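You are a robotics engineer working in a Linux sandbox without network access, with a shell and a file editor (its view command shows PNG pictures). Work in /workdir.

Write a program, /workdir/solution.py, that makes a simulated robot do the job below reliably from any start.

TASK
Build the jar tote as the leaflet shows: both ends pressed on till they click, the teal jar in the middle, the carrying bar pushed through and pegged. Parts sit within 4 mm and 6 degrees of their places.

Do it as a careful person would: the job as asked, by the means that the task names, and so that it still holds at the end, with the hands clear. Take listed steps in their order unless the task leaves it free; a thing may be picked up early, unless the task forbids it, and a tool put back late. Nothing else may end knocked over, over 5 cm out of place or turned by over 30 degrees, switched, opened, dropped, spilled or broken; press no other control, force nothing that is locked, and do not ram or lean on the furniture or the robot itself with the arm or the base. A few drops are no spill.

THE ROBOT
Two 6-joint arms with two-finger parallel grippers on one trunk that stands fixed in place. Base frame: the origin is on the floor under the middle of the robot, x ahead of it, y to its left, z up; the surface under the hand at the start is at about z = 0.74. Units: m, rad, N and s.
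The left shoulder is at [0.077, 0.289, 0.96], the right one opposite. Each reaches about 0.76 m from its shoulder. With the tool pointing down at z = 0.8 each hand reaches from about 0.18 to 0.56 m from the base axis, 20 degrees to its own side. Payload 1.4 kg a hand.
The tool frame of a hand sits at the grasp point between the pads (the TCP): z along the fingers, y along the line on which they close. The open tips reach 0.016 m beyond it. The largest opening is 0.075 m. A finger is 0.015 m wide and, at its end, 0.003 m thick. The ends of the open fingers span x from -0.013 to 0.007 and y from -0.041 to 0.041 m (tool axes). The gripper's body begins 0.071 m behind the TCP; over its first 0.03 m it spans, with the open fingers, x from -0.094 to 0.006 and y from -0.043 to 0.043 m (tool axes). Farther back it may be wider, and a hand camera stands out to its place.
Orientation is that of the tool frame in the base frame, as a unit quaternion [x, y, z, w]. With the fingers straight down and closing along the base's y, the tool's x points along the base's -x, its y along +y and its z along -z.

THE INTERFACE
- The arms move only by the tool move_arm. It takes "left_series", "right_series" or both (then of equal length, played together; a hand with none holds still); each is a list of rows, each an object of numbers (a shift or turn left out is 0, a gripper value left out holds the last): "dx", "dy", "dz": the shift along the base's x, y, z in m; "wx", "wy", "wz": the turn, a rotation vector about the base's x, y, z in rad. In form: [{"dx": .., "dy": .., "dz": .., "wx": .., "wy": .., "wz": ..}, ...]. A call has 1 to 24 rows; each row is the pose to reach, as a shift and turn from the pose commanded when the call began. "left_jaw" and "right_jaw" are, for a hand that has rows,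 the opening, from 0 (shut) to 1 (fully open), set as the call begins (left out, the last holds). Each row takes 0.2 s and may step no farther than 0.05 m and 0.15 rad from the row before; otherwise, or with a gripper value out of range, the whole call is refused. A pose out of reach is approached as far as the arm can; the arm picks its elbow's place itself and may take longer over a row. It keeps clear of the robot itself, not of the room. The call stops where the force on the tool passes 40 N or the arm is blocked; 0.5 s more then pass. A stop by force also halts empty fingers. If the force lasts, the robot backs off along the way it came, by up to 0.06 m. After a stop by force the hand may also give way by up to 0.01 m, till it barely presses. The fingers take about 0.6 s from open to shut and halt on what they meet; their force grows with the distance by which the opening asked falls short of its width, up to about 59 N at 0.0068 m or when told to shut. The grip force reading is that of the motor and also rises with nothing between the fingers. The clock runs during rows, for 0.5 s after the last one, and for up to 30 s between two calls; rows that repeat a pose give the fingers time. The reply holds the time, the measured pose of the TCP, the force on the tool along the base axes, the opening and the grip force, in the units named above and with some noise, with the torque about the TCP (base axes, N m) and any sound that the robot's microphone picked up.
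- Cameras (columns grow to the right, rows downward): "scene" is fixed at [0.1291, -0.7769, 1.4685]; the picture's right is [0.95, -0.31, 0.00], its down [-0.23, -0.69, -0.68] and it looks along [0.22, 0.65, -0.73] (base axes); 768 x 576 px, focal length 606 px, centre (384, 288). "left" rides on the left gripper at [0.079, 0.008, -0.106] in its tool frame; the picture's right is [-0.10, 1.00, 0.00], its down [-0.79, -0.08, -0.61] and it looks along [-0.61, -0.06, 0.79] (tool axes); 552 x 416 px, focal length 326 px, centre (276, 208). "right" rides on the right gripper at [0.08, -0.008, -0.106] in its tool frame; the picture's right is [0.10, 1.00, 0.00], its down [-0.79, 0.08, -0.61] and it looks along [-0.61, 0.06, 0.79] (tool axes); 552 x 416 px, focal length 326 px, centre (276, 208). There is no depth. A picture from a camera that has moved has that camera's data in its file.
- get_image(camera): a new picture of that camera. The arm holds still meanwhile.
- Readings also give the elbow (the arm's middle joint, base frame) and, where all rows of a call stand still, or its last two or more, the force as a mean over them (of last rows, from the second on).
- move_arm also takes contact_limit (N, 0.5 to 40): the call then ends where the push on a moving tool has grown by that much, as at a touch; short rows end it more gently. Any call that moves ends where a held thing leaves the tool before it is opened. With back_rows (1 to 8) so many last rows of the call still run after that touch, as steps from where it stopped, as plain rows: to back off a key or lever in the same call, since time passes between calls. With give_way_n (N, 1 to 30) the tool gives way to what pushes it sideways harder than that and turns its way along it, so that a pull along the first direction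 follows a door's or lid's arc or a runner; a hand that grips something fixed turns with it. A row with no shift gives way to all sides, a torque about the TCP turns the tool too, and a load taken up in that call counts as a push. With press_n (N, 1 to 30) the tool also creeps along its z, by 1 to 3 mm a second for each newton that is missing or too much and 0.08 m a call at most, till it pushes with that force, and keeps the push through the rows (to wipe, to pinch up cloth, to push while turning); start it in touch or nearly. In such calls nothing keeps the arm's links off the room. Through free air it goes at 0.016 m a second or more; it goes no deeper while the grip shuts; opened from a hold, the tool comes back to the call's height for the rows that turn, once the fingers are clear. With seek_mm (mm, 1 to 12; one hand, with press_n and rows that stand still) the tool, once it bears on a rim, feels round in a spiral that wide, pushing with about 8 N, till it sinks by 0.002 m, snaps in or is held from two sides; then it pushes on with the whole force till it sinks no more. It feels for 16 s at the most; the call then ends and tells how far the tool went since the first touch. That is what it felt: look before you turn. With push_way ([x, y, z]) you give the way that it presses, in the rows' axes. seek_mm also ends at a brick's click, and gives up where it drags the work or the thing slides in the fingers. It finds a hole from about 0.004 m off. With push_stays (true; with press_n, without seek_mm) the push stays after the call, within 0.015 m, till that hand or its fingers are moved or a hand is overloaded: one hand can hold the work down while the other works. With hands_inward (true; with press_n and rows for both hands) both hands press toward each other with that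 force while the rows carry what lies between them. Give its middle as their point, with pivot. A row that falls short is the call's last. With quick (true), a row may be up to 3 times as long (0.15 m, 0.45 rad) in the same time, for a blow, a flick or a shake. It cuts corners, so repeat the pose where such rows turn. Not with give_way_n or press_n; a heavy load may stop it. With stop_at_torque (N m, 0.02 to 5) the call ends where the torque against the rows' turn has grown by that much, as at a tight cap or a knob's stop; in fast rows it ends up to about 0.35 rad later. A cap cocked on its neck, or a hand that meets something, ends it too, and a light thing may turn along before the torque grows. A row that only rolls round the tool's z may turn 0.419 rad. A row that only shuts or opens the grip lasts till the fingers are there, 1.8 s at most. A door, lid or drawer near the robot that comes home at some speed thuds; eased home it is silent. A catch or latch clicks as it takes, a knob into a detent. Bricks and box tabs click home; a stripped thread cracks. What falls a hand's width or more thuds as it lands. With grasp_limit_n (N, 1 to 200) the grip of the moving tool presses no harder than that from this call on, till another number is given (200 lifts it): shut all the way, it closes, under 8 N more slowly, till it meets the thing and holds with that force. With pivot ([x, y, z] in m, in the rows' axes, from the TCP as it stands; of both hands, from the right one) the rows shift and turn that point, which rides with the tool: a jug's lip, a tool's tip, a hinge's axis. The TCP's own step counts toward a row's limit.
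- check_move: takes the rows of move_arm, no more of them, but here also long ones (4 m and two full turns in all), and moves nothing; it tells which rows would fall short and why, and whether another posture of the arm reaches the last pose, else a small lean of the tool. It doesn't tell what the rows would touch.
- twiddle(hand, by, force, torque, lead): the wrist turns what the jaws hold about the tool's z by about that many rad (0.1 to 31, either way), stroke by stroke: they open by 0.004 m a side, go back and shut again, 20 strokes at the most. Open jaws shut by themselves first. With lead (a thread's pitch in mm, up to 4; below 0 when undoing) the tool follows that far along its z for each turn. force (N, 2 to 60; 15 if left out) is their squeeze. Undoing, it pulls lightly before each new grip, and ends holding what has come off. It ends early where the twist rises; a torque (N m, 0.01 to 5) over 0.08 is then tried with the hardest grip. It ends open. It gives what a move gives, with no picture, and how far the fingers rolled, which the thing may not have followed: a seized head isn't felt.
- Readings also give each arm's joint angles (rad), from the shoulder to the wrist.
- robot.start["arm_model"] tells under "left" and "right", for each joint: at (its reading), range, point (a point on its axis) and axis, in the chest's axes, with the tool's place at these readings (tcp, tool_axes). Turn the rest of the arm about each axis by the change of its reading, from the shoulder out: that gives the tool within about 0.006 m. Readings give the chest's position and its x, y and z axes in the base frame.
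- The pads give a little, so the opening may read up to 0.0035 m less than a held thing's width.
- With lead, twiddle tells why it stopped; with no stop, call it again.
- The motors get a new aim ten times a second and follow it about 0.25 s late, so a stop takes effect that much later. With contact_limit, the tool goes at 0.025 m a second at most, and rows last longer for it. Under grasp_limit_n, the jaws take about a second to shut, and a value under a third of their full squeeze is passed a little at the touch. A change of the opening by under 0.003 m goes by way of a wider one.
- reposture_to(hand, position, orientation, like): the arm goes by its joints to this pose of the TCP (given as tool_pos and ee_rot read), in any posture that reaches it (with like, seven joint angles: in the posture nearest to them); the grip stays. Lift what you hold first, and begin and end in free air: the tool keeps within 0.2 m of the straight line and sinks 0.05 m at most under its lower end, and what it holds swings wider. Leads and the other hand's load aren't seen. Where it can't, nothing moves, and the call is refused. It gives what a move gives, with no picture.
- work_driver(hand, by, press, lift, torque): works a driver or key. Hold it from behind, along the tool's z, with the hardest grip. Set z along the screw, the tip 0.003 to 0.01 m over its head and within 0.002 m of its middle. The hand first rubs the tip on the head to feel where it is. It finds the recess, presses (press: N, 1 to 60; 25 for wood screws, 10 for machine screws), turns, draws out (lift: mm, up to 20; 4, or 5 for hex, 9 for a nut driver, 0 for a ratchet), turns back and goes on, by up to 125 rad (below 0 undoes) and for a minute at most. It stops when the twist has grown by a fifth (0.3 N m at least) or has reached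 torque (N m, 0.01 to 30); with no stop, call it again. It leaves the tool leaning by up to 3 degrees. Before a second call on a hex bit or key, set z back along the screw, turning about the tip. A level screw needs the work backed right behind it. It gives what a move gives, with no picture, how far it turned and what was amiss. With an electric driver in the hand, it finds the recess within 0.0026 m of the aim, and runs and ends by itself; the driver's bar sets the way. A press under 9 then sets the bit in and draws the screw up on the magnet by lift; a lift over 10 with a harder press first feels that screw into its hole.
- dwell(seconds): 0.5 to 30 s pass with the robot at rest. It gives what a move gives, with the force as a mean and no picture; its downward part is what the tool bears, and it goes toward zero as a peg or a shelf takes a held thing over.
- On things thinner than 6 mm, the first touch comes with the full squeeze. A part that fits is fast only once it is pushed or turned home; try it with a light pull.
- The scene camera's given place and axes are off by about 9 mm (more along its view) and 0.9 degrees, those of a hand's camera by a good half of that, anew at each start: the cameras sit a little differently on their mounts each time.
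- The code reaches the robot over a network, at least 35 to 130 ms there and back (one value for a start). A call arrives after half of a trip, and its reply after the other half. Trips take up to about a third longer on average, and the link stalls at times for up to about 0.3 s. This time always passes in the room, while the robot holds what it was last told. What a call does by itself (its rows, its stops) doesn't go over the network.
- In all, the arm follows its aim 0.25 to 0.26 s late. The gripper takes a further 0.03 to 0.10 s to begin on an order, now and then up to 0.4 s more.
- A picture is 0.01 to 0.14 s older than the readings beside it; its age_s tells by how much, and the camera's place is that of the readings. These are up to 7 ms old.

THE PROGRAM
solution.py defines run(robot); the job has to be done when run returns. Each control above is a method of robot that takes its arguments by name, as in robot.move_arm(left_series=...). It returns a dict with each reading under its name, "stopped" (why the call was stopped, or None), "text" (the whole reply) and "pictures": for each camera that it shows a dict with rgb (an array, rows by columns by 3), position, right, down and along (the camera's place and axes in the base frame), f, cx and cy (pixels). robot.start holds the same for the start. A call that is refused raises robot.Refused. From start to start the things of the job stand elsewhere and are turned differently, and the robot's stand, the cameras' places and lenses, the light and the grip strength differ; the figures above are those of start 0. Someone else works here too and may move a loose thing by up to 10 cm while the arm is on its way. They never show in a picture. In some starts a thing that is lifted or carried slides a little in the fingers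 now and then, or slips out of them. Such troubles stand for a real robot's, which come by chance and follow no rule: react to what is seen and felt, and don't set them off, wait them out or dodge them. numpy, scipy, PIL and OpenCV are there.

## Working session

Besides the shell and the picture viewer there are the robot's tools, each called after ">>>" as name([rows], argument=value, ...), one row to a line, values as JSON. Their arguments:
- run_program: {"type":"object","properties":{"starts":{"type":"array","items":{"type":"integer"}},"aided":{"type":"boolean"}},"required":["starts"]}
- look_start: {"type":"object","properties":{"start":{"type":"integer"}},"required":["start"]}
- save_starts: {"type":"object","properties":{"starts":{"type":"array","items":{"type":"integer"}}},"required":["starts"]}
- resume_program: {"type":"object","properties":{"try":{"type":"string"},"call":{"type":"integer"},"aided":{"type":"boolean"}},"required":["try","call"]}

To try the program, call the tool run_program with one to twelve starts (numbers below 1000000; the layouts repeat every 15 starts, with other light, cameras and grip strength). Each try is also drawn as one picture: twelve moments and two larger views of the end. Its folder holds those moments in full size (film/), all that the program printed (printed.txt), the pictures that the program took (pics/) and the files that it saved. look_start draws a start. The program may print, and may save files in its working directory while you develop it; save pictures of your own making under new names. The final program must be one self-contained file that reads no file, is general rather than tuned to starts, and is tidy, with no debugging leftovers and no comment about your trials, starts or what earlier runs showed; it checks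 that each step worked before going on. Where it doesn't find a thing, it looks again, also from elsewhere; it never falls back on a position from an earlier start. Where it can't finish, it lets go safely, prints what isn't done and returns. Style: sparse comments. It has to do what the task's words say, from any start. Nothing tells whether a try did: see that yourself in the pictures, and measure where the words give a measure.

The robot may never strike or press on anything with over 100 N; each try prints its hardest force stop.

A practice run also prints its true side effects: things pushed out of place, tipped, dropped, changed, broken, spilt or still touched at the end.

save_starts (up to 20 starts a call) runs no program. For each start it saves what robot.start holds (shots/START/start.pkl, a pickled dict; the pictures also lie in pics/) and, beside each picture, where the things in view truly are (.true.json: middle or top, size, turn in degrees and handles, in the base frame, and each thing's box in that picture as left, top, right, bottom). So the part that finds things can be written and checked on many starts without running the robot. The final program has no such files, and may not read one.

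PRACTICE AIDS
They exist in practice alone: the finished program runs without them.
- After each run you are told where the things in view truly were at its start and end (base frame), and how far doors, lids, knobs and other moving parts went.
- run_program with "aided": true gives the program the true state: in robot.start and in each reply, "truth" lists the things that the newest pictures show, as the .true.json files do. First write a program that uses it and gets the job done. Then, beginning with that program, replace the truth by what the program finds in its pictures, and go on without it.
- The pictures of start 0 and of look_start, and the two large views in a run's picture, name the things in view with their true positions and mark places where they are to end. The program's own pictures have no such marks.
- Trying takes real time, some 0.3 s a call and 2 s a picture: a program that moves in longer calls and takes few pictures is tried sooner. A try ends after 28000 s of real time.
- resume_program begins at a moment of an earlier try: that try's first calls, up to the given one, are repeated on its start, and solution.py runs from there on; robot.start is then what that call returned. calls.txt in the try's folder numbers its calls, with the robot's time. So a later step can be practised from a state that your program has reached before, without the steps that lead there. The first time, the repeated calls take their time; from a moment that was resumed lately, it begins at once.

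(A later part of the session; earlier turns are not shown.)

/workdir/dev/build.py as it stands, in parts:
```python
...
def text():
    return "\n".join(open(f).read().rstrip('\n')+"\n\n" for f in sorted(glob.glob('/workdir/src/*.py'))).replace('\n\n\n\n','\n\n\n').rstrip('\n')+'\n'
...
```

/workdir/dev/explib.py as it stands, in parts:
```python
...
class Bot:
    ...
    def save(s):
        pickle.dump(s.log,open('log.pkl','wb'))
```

```bash
cd /workdir; cat src/j_job.py; cat dev/plan.json; cat dev/env.sh; cat dev/build.py
```

```text
# ---------------------------------------------------------------- the job

class Job:
    def __init__(self, robot):
        self.world = World(robot)
        self.scout, self.fitter = Scout(self.world), Fitter(self.world)
        self.setbacks = self.tries_held = self.known = 0
        self.nearest, self.missing, self.prepared = self.world.arms[1], [], False

    def steps(self):
        """The leaflet's steps from where the bar has got to; of the sites in one step any may come first."""
        world = self.world
        floor, = world.all("floor")
        left = np.sign(floor.place[1, 0])
        steps = [[end_site(floor, side)] for side in (-left, left)]
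        steps += [[slat_site(floor, side, level) for side in (-1, 1)] for level in (0, 1)]
        steps += [[jar_site(floor, side)] for side in (left, 0, -left)]
        bar, = [bar for bar in world.all("bar") if bar.site] or [None]
        pegs = [peg for peg in world.all("peg") if peg.site]
        if bar is None:
            return steps + [[bar_site(floor, turn, 0) for turn in (0, np.pi)]]
        if bar.site.name != "bar":
            return steps + [[bar_site(floor, yaw_of(bar.site.place[:3, 0]), 1)]]
        if bar.parent is not floor or not bar.site.holds(bar):
            return steps + [[bar_site(floor, np.pi * any(peg.place[0, 3] > 0 for peg in pegs), 2)]]
        return steps + [[peg_site(bar, side)] for side in (left, -left)]

    def open_steps(self):
        goals = np.array([part.site.goal[:3, 3] for part in self.world.things if part.site and part.kind != "bar"] + [EZ])
        steps = [[site for site in step if norm(goals - site.goal[:3, 3]).min() > MM] for step in self.steps()]
        return [step for step in steps if step]

    def ease(self):
        """After setbacks the fingers may come nearer to other things."""
        return np.clip(self.setbacks - 1, 0, 5) * MM

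    def options(self, site, things):
        """The cheapest way for each hand to bring each of the things to a site; setbacks vary the choice."""
        world, grasps, found = self.world, GRASPS[site.kind], []
        own = np.array([grasp.cost for grasp in grasps]) + world.rng.uniform(0, self.setbacks, len(grasps))
        for arm in world.arms:
            put = leaving(world, arm, site, np.array([grasp.hold for grasp in grasps]),
                          np.array([grasp.width for grasp in grasps]), things if len(things) == 1 else ())
            for thing in things:
                if thing.site:
                    thing.place = thing.place @ straightening(site.kind, inv(site.pose()) @ thing.pose())
                costs = own[:, None] + taking(world, arm, thing, thing.pose(), grasps, ease=self.ease())
                costs += put if thing.site else put.min(1, keepdims=True)
                best, turn = np.unravel_index(costs.argmin(), costs.shape)
                found.append((costs.min(), arm, thing, grasps[best], ALIKE[site.kind][turn]))
        return found

    def detours(self, sites, thing):
        """Ways to take a thing so that it can be laid down in a better place, or passed to the other hand."""
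        world, grasps, found = self.world, GRASPS[thing.kind], []
        places, rests = stopovers(world, thing, sites)
        places, rests = places[np.argsort(rests)[:25]], np.sort(rests)[:25]
        for arm in world.arms:
            costs = taking(world, arm, thing, thing.pose(), grasps, ease=self.ease()) + [[grasp.cost / 2] for grasp in grasps]
            costs += world.rng.uniform(0, 0.5 + self.setbacks, (len(grasps), 1))
            others, own = onward(world, arm.mate, thing, sites)
            able = np.argsort(costs.min(1))[:min(np.isfinite(costs.min(1)).sum(), 40)]
            meetings = [costs[i].min() + (own[:, None] + crowding(thing, grasps[i].hold, grasps[i].width, others)).min()
                        for i in able]
            for i, rank in zip(able, np.argsort(np.argsort(meetings))):
                hold, width = grasps[i].hold, grasps[i].width
                cost = (rests[:, None] + laying(world, arm, thing, hold, width, places)).min(initial=30)
                if rank < 4:
                    cost = min(cost, passing(world, arm, thing, hold, width, others, own)[0])
                found.append((costs[i].min() + cost + 3, arm, thing, grasps[i], ALIKE[thing.kind][costs[i].argmin()]))
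        return found

    def astray(self, thing):
        """Whether a part lies askew, or in the tote."""
        level = abs(thing.pose()[2, :3]).max() > 0.998 and lowest(thing.shape, thing.pose()) < TABLE + 0.01
        return self.world.in_tote(thing) or not level

    def fetch(self, sites):
        """Takes a part for one of the sites in hand, first of all one that is astray."""
        kind = sites[0].kind
        things = [thing for thing in self.world.all(kind) if thing.site is None or kind == "bar"]
        if not things:
            self.scout.search(self.world.arms[1], 3)
            raise Trouble(f"no {kind} was in sight")
        things = list(filter(self.astray, things)) or things
        for site, thing in itertools.product(sites, things):
            if thing.site is None and site.holds(thing, 3 * MM):
                return self.adopt(site, thing)
        plans = [plan for site in sites for plan in self.options(site, things)]
        if min(plan[0] for plan in plans) > 9 and not things[0].site:
            plans += [plan for thing in things for plan in self.detours(sites, thing)]
        self.fitter.pick(*self.choose(plans, things))

    def choose(self, plans, things):
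        cost, arm, thing, grasp, turn = min(plans, key=lambda plan: plan[0])
        trace('plan', thing.kind, cost, arm.hand, carry(grasp.hold, PAD) / MM, grasp.hold[:3, 2], 'tip', grasp.tip)
        if np.isinf(cost):
            self.scout.verify(things[self.setbacks % len(things)])
            raise Trouble(f"no hand can take the {thing.kind}")
        thing.place = thing.place @ turn
        self.tries_held = 0
        return arm, thing, grasp

    def adopt(self, site, thing):
        """A part that fell into its seat stays there, as a pull might lift the floor. An end is still pressed home."""
        trace('adopt', site.name, site.offset(thing))
        if thing.kind != "end":
            self.world.belief.attach(thing, site.floor)
            return self.world.seat(thing, site)
        arm, thing, grasp = self.choose(self.options(site, [thing]), [thing])
        self.fitter.clasp(arm, thing, grasp)
        self.fitter.seize(arm, thing, grasp)
        insertion = Insertion(self.fitter, arm, site, arrived=True)
        with suppress(Trouble):
            insertion.press()
        insertion.let_go()

    def fill(self, sites):
        arm, = [arm for arm in self.world.arms if arm.held] or [None]
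        if arm is None:
            return self.fetch(sites)
        loose = arm.held.site is None
        self.tries_held += 1
        if loose and (self.tries_held > 4 or arm.held.kind != sites[0].kind):
            return self.fitter.regrasp(arm, [])
        costs = [placing(self.world, arm, site).min() for site in sites]
        if loose and (self.tries_held > 3 or np.isinf(min(costs))):
            return self.fitter.regrasp(arm, sites)
        Insertion(self.fitter, arm, sites[np.argmin(costs)]).run()
        self.setbacks = 0

    def check_seats(self, thing):
        """Looks for a lost part in the empty seats for its sort near where it was last."""
        for site in sum(self.open_steps(), []) if self.scout.anchored() else ():
            if site.kind.split()[-1] == thing.kind.split()[-1] and norm((site.pose()[:3, 3] - thing.middle())[:2]) < 0.075:
                for lodging in site.lodgings:
                    if thing.kind in self.scout.lacking():
                        self.scout.probe(thing.kind, site.base, site.place @ lodging)

    def take_stock(self):
        """Looks for what has left a hand or its place."""
        world = self.world
        lost = [thing for thing in world.things if thing.parent is None and thing.misses > 1]
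        lost = lost or [thing for thing in world.things if thing.parent in world.things and thing.misses > 3]
        emptied = [arm for arm in world.arms if arm.held and arm.opening < 0.004]
        for arm in emptied:
            thing, arm.held = arm.held, None
            world.belief.attach(thing, thing.site and thing.site.base)
            world.belief.loosen(thing.slot, world.slack(thing))
            lost += [] if thing.site else [thing]
        for thing in lost:
            trace('lost', thing.kind, thing.middle())
            self.nearest = world.arms[int(thing.middle()[1] < 0)]
            world.lose(thing)
        self.known, self.missing = max(self.known, len(world.things) + len(lost)), self.missing + lost
        self.fitter.make_room()
        for arm in emptied:
            self.fitter.rise(arm)
        while self.missing:
            self.check_seats(self.missing.pop())
        if len(world.things) < self.known or not self.scout.anchored():
            self.scout.search(self.nearest, 3)
        self.known = len(world.things)
        for bar in world.all("bar"):
            trace('holes', bar.holes, bar.pose()[2, :3])
            if bar.holes < 0 and bar.site is None:
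                bar.place, bar.holes = bar.place @ pose(R=rot(EX * np.pi / 2)), -bar.holes
        if not self.scout.anchored():
            raise Trouble("the floor is not in sight")

    def inspect(self):
        """Looks the finished tote over from both sides."""
        world = self.world
        for arm in world.arms:
            world.park(arm.mate)
            world.examine(arm, *world.all("bar"), *world.all("end"), *world.all("peg"))
        trace('final', *[part.site.offset(part) for part in world.things if part.site])

    def advance(self):
        """Does the next thing that is to be done; True once nothing is left."""
        if not self.prepared:
            self.prepare()
        self.take_stock()
        steps = self.open_steps()
        if steps:
            self.fill(steps[0])
            return False
        self.inspect()
        return not self.open_steps()

    def prepare(self):
        for arm in self.world.arms:
            self.world.see_fingers(arm, View(self.world.robot.start["pictures"][arm.hand], arm.camera.table))
        self.scout.survey()
        self.scout.verify_new()
        if self.scout.lacking():
            self.scout.search(self.world.arms[1], 2)
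            self.scout.bounds()
        self.prepared = True

    def work(self):
        """Goes on till the tote is built or setbacks pile up, and then takes both hands clear."""
        for _ in range(90):
            try:
                if self.advance():
                    break
            except Exception as trouble:
                print(f"Setback: {trouble}.")
                self.setbacks += 1
                if self.setbacks > 8:
                    break
        for arm in 2 * self.world.arms:
            try:
                self.withdraw(arm)
            except Exception as trouble:
                print(f"Setback: {trouble}.")

    def withdraw(self, arm):
        if arm.held and arm.held.site:
            insertion = Insertion(self.fitter, arm, arm.held.site)
            self.fitter.glide(arm, insertion.tool(np.eye(4)), 0.005, free=False)
            insertion.let_go()
        elif arm.held:
            self.fitter.regrasp(arm, [])
        self.world.park(arm)

    def undone(self):
        if not self.world.all("floor"):
            return ["floor"]
        names = [site.name for step in self.open_steps() for site in step[:2 if step[0].kind == "slat" else 1]]
        names += ["peg"] * 2 * any("bar" in name for name in names)
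        return names + [part.site.name for part in self.world.things
                        if part.site and part.kind != "bar" and not part.site.holds(part, 4 * MM)]
{"430":["end",1,1,1],"415":["end",1,1,1],"400":["end",1,1,2],"421":["end",1,1,1],"429":["end",1,1,2],"422":["end",1,1,1]}
export OMP_NUM_THREADS=1 OPENBLAS_NUM_THREADS=1 MALLOC_MMAP_THRESHOLD_=1000000000 MALLOC_TRIM_THRESHOLD_=2000000000
export PYTHONPATH=/workdir/dev:$PYTHONPATH
"build.py: dev core; build.py final: self-contained solution.py without the dev-only statements"
import glob,sys,ast
def text():
    return "\n".join(open(f).read().rstrip('\n')+"\n\n" for f in sorted(glob.glob('/workdir/src/*.py'))).replace('\n\n\n\n','\n\n\n').rstrip('\n')+'\n'
def strip(t):
    lines=t.split('\n'); kill=set()
    for n in ast.walk(ast.parse(t)):
        dev=isinstance(n,ast.Expr) and isinstance(n.value,ast.Call) and ast.unparse(n.value.func) in ('trace','self.tell')
        dev|=isinstance(n,ast.Assign) and ast.unparse(n.targets[0])=='thing.score'
        if dev: kill|=set(range(n.lineno-1,n.end_lineno))
        if isinstance(n,ast.FunctionDef) and n.name in ('trace','tell'): kill|=set(range(n.lineno-1,n.end_lineno+(2 if n.name=='trace' else 1)))
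    out='\n'.join(l.rstrip() for i,l in enumerate(lines) if i not in kill); ast.parse(out); return out
if __name__=='__main__':
    t=text()
    open('/workdir/dev/core.py','w').write(t)
    if sys.argv[1:]:
        t=strip(t)+'\n\n'+open('/workdir/dev/footer.py').read(); open('/workdir/solution.py','w').write(t)
    else: open('/workdir/solution.py','w').write(open('/workdir/dev/x_main.py').read())
    print(t.count('\n'),'lines')
```

```bash
cd /workdir; for s in 431 432 440; do ls runs/063_start$s; ls runs/063_start$s/film; ls runs/063_start$s/pics | tail -6; done
```

```text
calls.txt
film
film.png
pics
printed.txt
solution.py
00_0s.png
01_37s.png
02_66s.png
03_109s.png
04_142s.png
05_210s.png
06_270s.png
07_383s.png
08_481s.png
09_663s.png
10_785s.png
11_908s.png
478_right.json
478_right.png
484_left.json
484_left.png
489_right.json
489_right.png
calls.txt
film
film.png
pics
printed.txt
solution.py
00_0s.png
01_38s.png
02_81s.png
03_104s.png
04_156s.png
05_220s.png
06_324s.png
07_447s.png
08_616s.png
09_724s.png
10_853s.png
11_969s.png
527_right.json
527_right.png
532_left.json
532_left.png
538_right.json
538_right.png
calls.txt
film
film.png
pics
printed.txt
solution.py
00_0s.png
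01_39s.png
02_65s.png
03_111s.png
04_161s.png
05_203s.png
06_296s.png
07_375s.png
08_517s.png
09_713s.png
10_793s.png
11_889s.png
470_right.json
470_right.png
475_left.json
475_left.png
480_right.json
480_right.png
```

```bash
cd /workdir/dev; cat > ends.py <<'E'
import sys,glob,os
from PIL import Image, ImageDraw
runs=sys.argv[1:]
W,H=414,312
cols=4
ims=[]
for r in runs:
    ps=sorted(glob.glob(f'/workdir/runs/{r}/pics/*.png'),key=lambda p:int(os.path.basename(p).split('_')[0]))
    for p in ps[-2:]:
        im=Image.open(p).convert('RGB').resize((W,H)); ImageDraw.Draw(im).text((4,4),r+' '+os.path.basename(p),fill=(255,0,0)); ims.append(im)
rows=(len(ims)+cols-1)//cols
M=Image.new('RGB',(W*cols,H*rows))
for i,im in enumerate(ims): M.paste(im,((i%cols)*W,(i//cols)*H))
M.save('/workdir/dev/'+os.environ.get('OUT','m1.png'))
E
OUT=m1.png python ends.py 063_start43{1,2,3,4,5,6}; OUT=m2.png python ends.py 063_start43{7,8,9} 063_start44{0,1}
```

```text
(no output)
```

View /workdir/dev/m1.png

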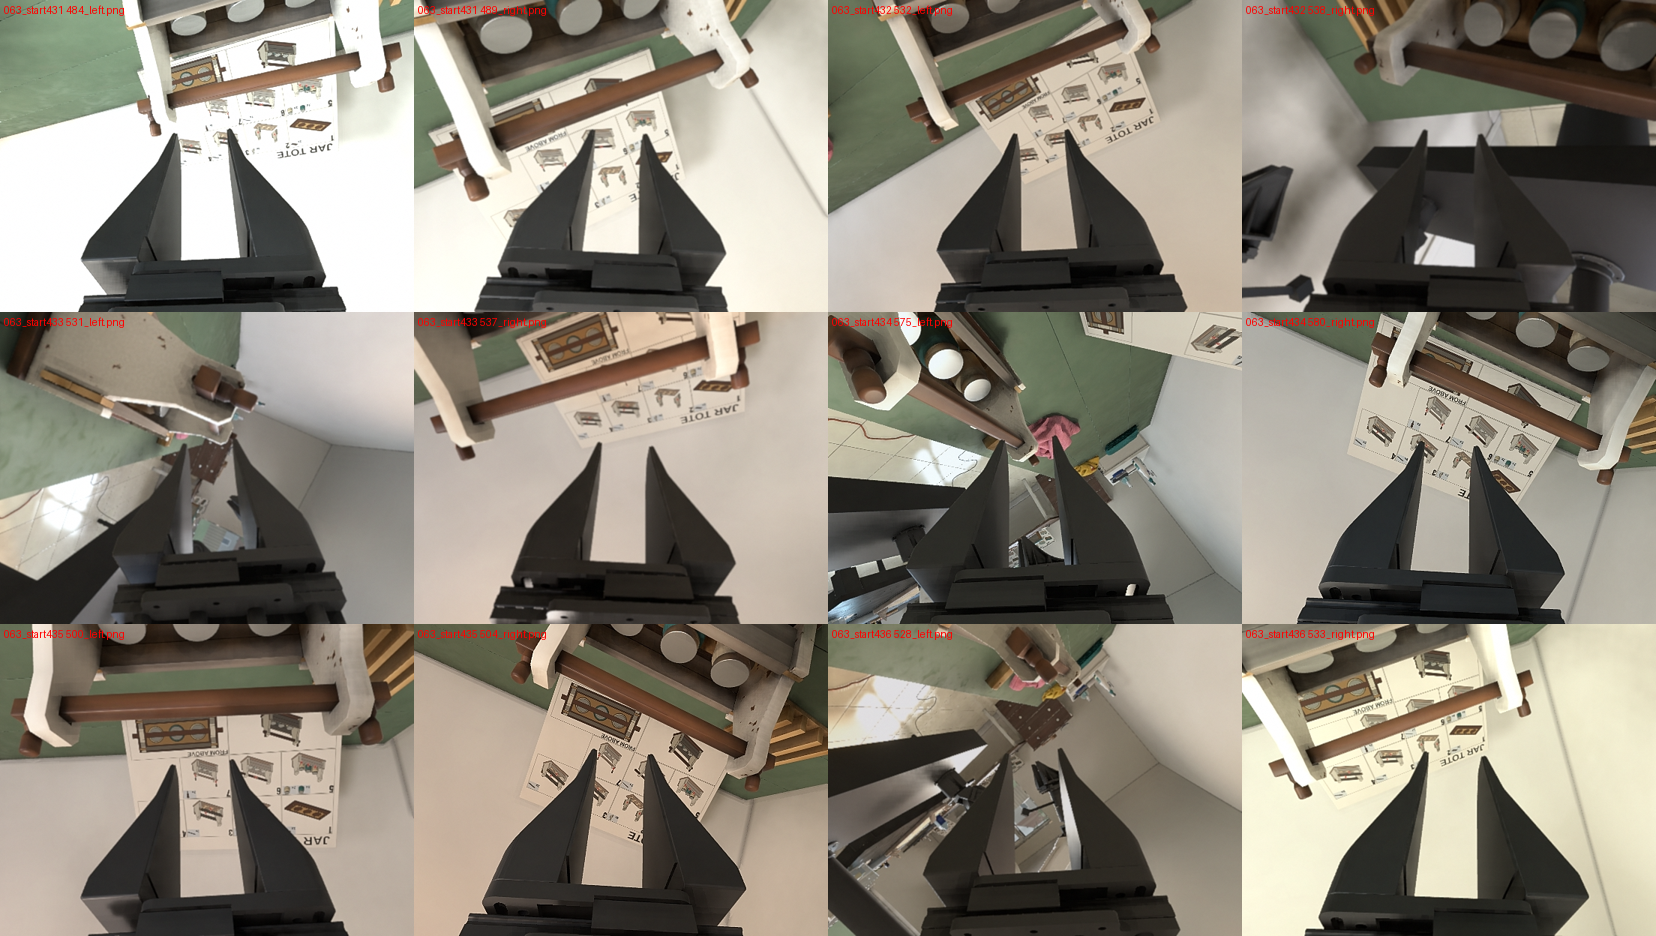

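View /workdir/dev/m2.png

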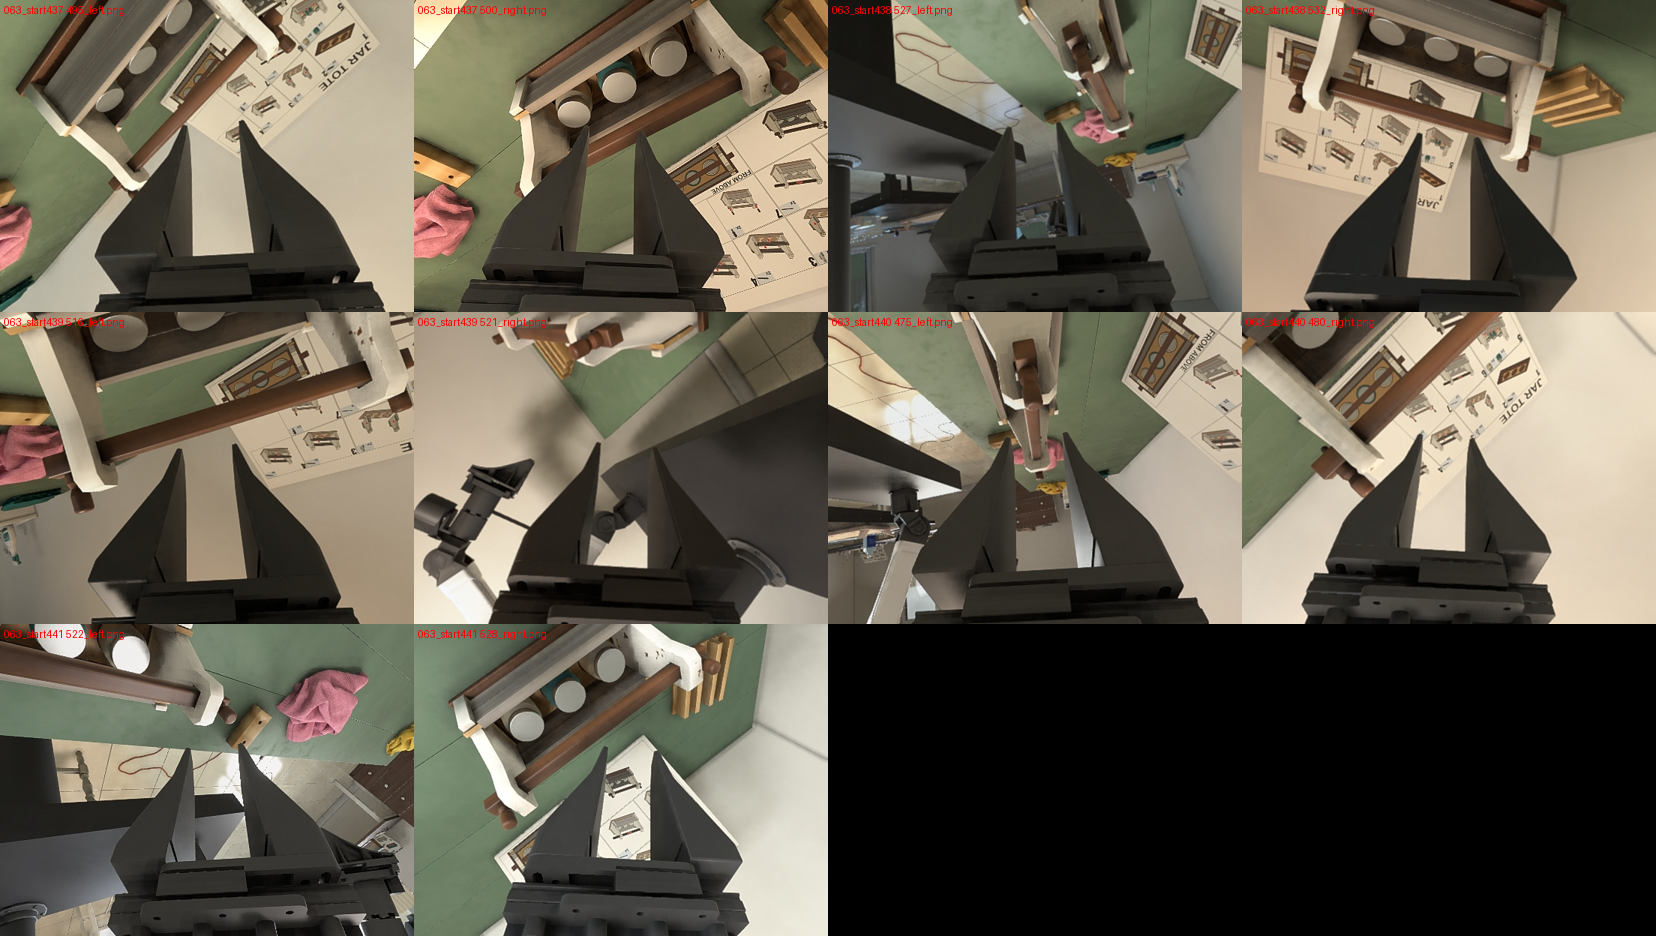

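```bash
cd /workdir/dev; python - <<'E'
from PIL import Image, ImageDraw
im=Image.open('/workdir/runs/063_start440/film.png'); print(im.size)
E
```

```text
(1280, 1000)
```

View /workdir/runs/063_start440/film.png

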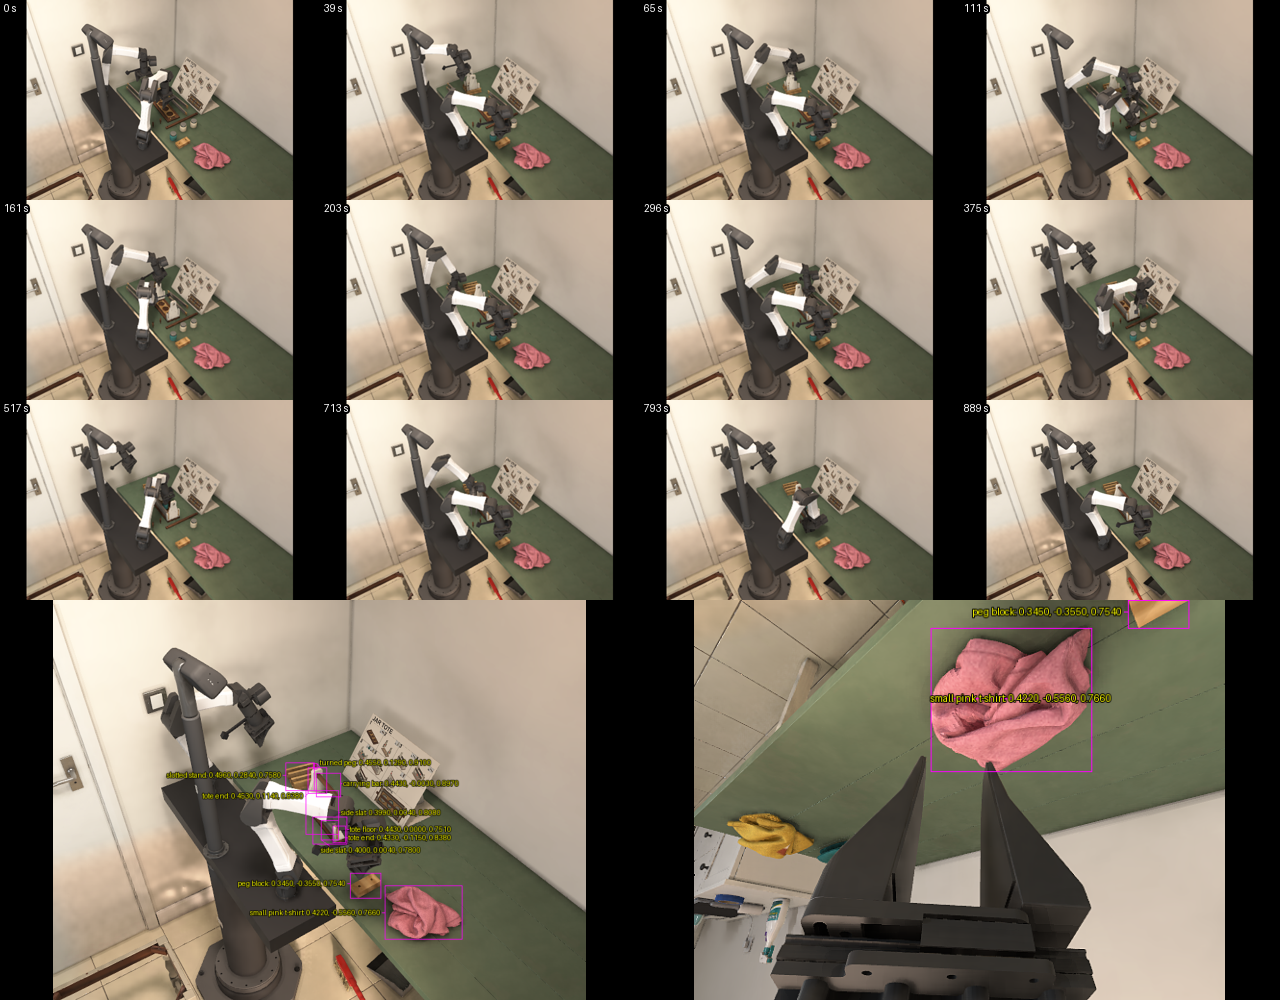

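```bash
cd /workdir/dev; cat ../runs/063_start440/printed.txt | head; cat ../runs/063_start440/pics/480_right.json | head -c 600; echo; cat > teal.py <<'E'
import sys,glob,os,json
import numpy as np, cv2
from PIL import Image, ImageDraw
runs=sys.argv[1:]
W,H=414,312; cols=4; per=int(os.environ.get('PER',2)); tail=float(os.environ.get('TAIL',0.72))
ims=[]
for r in runs:
    ps=sorted(glob.glob(f'/workdir/runs/{r}/pics/*.png'),key=lambda p:int(os.path.basename(p).split('_')[0]))
    ps=ps[int(len(ps)*tail):]
    sc=[]
    for p in ps:
        a=np.array(Image.open(p).convert('RGB')); h=cv2.cvtColor(a,cv2.COLOR_RGB2HSV)
        sc.append(((h[...,0]>80)&(h[...,0]<100)&(h[...,1]>90)&(h[...,2]>25)).sum())
    for i in sorted(np.argsort(sc)[-per:]):
        p=ps[i]; im=Image.open(p).convert('RGB').resize((W,H)); ImageDraw.Draw(im).text((4,4),r+' '+os.path.basename(p),fill=(255,0,0)); ims.append(im)
rows=(len(ims)+cols-1)//cols
M=Image.new('RGB',(W*cols,H*rows))
for i,im in enumerate(ims): M.paste(im,((i%cols)*W,(i//cols)*H))
M.save('/workdir/dev/'+os.environ.get('OUT','m1.png'))
E
python teal.py 063_start43{2,3,6,8,9} 063_start440
```

```text
The tote is built.
{"position": [0.2369, -0.0642, 0.9628], "right": [-0.0039, 0.6778, 0.7352], "down": [-0.0482, -0.7345, 0.6769], "along": [0.9988, -0.0328, 0.0356], "f": 325.5, "cx": 276.0, "cy": 208.0, "age_s": 0.043}
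```

View /workdir/dev/m1.png

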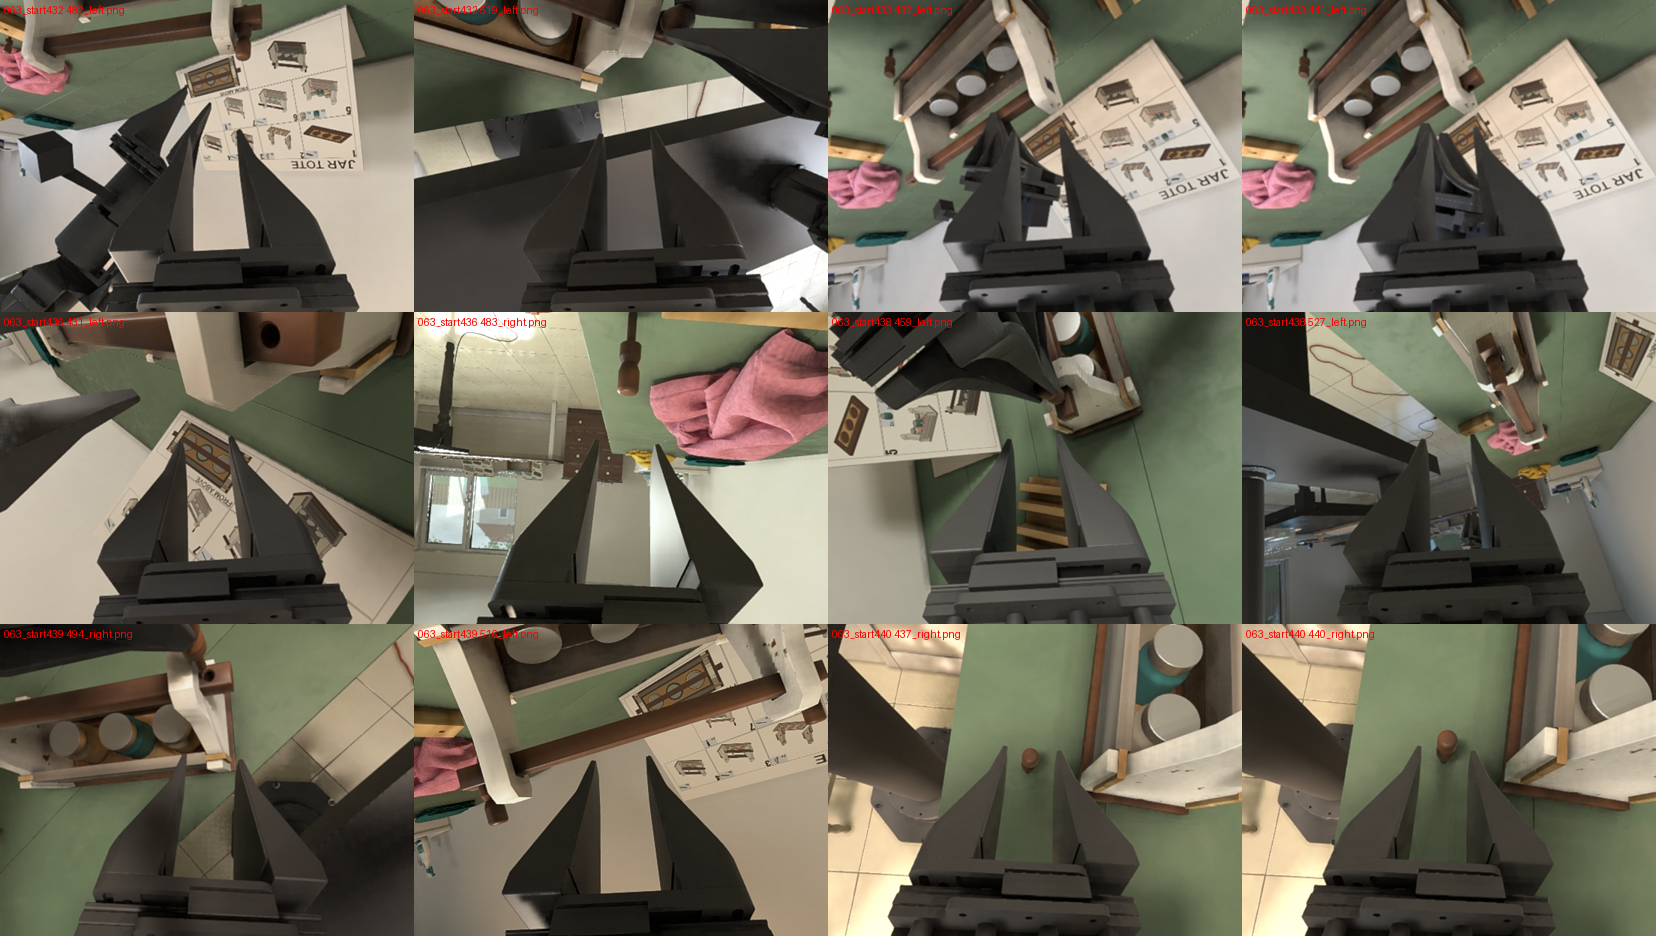

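```bash
cd /workdir/dev; cat x_main.py; cat harness.py; cat resume.txt
```

```text
import sys; sys.path.insert(0,'/workdir/dev')
import harness
from harness import *
import resource,traceback,json
CFG=json.load(open('/workdir/dev/plan.json'))
def run(robot):
    bot,J=begin(robot); st=os.getcwd().split('start')[-1]; plan=CFG.get(st); harness.HOVER=True
    if J is None:
        J=Job(bot); J.drop=plan; J.prepare(); w=J.world; say('lacking',J.scout.lacking(),w.wall,w.leaflet); checkpoint(J,w)
    w=J.world; troubles=0
    seated=lambda kind: sum(x.site is not None for x in w.all(kind))
    def drop(t):
        d=getattr(J,'drop',None)
        if d and t.kind==d[0] and seated(t.kind)>=d[1]: J.drop=None; return True
    harness.DROP=drop
    if plan and len(plan)>3:
        J.drop=None; _press=Insertion.press
        def press(s):
            s.clicked=lambda: False
            try: _press(s)
            finally: del s.clicked
            return s.clicked() and plan[3]==1
        Insertion.press=press
    for n in range(STEPS):
        try:
            if J.advance(): break
        except Trouble as e:
            say('TROUBLE',e); J.setbacks+=1; troubles+=1
            if troubles>=LIMIT or J.setbacks>8: break
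        except Exception: say('CRASH',traceback.format_exc()); break
        checkpoint(J,w,n)
        if plan and plan[2] and seated(plan[0])>plan[1]: break
    for arm in w.arms:
        try: J.withdraw(arm)
        except Trouble as e: say('TROUBLE',e)
    say('UNDONE',J.undone(),'troubles',troubles,'MB',resource.getrusage(0).ru_maxrss//1000)
LIMIT=12; STEPS=70
"development wrapper: counts calls, logs looks, writes checkpoints"
import core,pickle,time,os,numpy as np
from core import *
np.set_printoptions(precision=2,suppress=True,linewidth=200)
U6=np.repeat([MM,DEG],3)
class Bot:
    def __init__(s,r): s.r=r; s.start=r.start; s.Refused=r.Refused; s.n=0; s.last=r.start; s.t=r.start.get('time',0)
    def __getstate__(s): return dict(n=s.n)
    def __setstate__(s,d): s.__dict__.update(d)
    def __getattr__(s,name):
        if name.startswith('_'): raise AttributeError(name)
        def call(**a):
            r=getattr(s.r,name)(**a); s.n+=1; s.last=r; s.t=r.get('time',s.t)
            if name!='get_image':
                extra=[l for l in r.get('text','').split('\n') if l.split(':')[0] not in r and l.strip() and 'joints allow' not in l]
                new={k:r[k] for k in r if not k.startswith(('left','right','chest')) and k not in ('time','stopped','text','truth','pictures')}
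                if 'out of reach' in r['text']: say('   >> SHORT',[l for l in r['text'].split('\n') if 'out of reach' in l])
                elif r.get('stopped') or extra or new: say('   >>',r.get('stopped') or '',r.get('heard') or new,extra or '')
            tail=s.__dict__.get('tail')
            if tail and s.n<=tail[0] and name!='get_image':
                s.r.dwell(seconds=0.5); g=s.r.get_image(camera='scene'); B.last=g; tr=truth_of(tail[1]); B.last=r
                say('   after',np.array(r[tail[2]+'_tool_pos']),[(t['centre'],t['tilt']) for t in tr])
            return r
        return call
B=None; LOG=None
def say(*a):
    out=[]
    for x in a:
        if isinstance(x,np.ndarray) and x.shape==(6,): x=np.round(x/U6,1)
        if isinstance(x,float): x='%.4g'%x
        out.append(str(x))
    if out[0] in ('TROUBLE','UNDONE','CRASH'): print(B.n,*[o[:90] if out[0]!='CRASH' else o for o in out],flush=True)
    with open('live.txt','a') as f: print('[%d t%.0f c%.0f]'%(B.n,B.t,time.process_time()),*out,file=f)
core.trace=say
_check=World.check
def check(w,view,camera,things,focus=()):
    e0=inv(camera.pose()); before={t:e0@t.pose() for t in w.things}; m={t:t.misses for t in w.things}
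    seen=_check(w,view,camera,things,focus); e=camera.pose()
    p=B.last['pictures'][camera.name]
    pickle.dump(dict(n=B.n,cam=camera.name,jpg=cv2.imencode('.png',p['rgb'],[cv2.IMWRITE_PNG_COMPRESSION,1])[1],f=p['f'],cx=p['cx'],cy=p['cy'],eye=e,truth=B.last.get('truth'),
        things=[(t.kind,before.get(t),inv(e)@t.pose(),'+' if t in seen else '-' if t.misses>m[t] else '?' if t in things else ' ',t in focus) for t in w.things],
        arms=[(a.opening,inv(e)@a.pose()) for a in w.arms],balls=w.robot_parts(camera,e)[1]),LOG); LOG.flush()
    if focus and len(focus)<5: say('look',camera.name,' '.join(t.kind[:3]+('+' if t in seen else '-' if t.misses>m[t] else '?')+'*'*(t in focus)+('%.2f/%.1f/%d'%t.score if getattr(t,'score',None) else '') for t in things if t in focus or getattr(t,'score',None)))
    for t in things: t.score=None
    return seen
World.check=check
_drive=Arm.drive
def drive(a,path,push=None,free=True,jaw=None):
    r0=a.read.copy(); aim0=a.aim.copy(); q0=a.joints().copy(); tr=a.trail.copy(); ok=_drive(a,path,push,free,jaw)
    with open('drives.pkl','ab') as f: pickle.dump(dict(n=B.n,h=a.hand,q0=q0,r0=r0,aim0=aim0,path=path,push=push,free=free,ok=ok,aim=a.aim,read=a.read,q=a.joints(),held=a.held and a.held.kind,trail=tr,F=a.reply[a.hand+'_force']),f)
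    return ok
Arm.drive=drive
DROP=None; HOVER=False
_go=World.go
def go(w,arm,goal,jaw=None,**k):
    if arm.held and DROP and DROP(arm.held):
        way=w.route(arm,goal,arm.opening)
        if way is not None:
            path=np.concatenate([arm.line(a,b,last=0.008) for a,b in zip(way[:-1],way[1:])]); k=len(path) if HOVER else int(np.random.default_rng(B.n).integers(3,min(len(path),26)))
            arm.drive(path[:k]); say('DROP',arm.held.kind,k,len(path),arm.held.middle()); B.tail=(B.n+4,arm.held.kind,arm.hand); arm.grip(arm.opening+.012); arm.grip(0); raise Trouble('dev drop')
    return _go(w,arm,goal,jaw,**k)
World.go=go
def truth_of(kind):
    key={'slat':'slat','end':'tote end','bar':'bar','jar':'jar','teal jar':'jar','peg':'turned'}.get(kind,kind)
    return [t for t in B.last.get('truth') or [] if key in t['name']]
def begin(robot):
    "returns the saved state when resumed"
    global B,LOG
    LOG=open('looks.pkl','wb')
    if robot.start.get('time',1)>0:
        bot,state=pickle.load(open(open('/workdir/dev/resume.txt').read().strip(),'rb')); n=bot.n; bot.__init__(robot); bot.n=n; B=bot; mend(state)
        return B,state
    B=Bot(robot); return B,None
class P(pickle.Pickler):
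    def reducer_override(s,o):
        if isinstance(o,Shape):
            for k,v in SHAPES.items():
                if v is o: return shape_of,(k,)
        return NotImplemented
def shape_of(k): return SHAPES[k]
def checkpoint(state,w,label=''):
    for a in w.arms: a.reply={k:v for k,v in a.reply.items() if k!='pictures'}
    with open('ck%d.pkl'%B.n,'wb') as f: P(f).dump((B,state))
    say('== checkpoint',label)
def mend(J):
    w=J.world; J.prepared=True; w.arms[0].mate,w.arms[1].mate=w.arms[::-1]
    if not hasattr(w,'green'): w.green=J.scout.green
    if not hasattr(J.scout,'area'): J.scout.area=WORK_AREA.copy()
    if not hasattr(J.scout,'mirages'): J.scout.mirages=[]
    for t in w.things:
        if not hasattr(t,'askew'): t.askew=False
        if not hasattr(t,'holes'): t.holes=0
        if not hasattr(t,'clearest'): t.clearest=1
    for a in w.arms:
        if not hasattr(a,'shunned'): a.shunned=[]
        if not hasattr(a,'adrift'): a.adrift=0
def load(run,n):
    J=pickle.load(open('/workdir/runs/%s/ck%d.pkl'%(run,n),'rb'))[1]; mend(J); return J
/workdir/runs/057_start407/ck64.pkl
```

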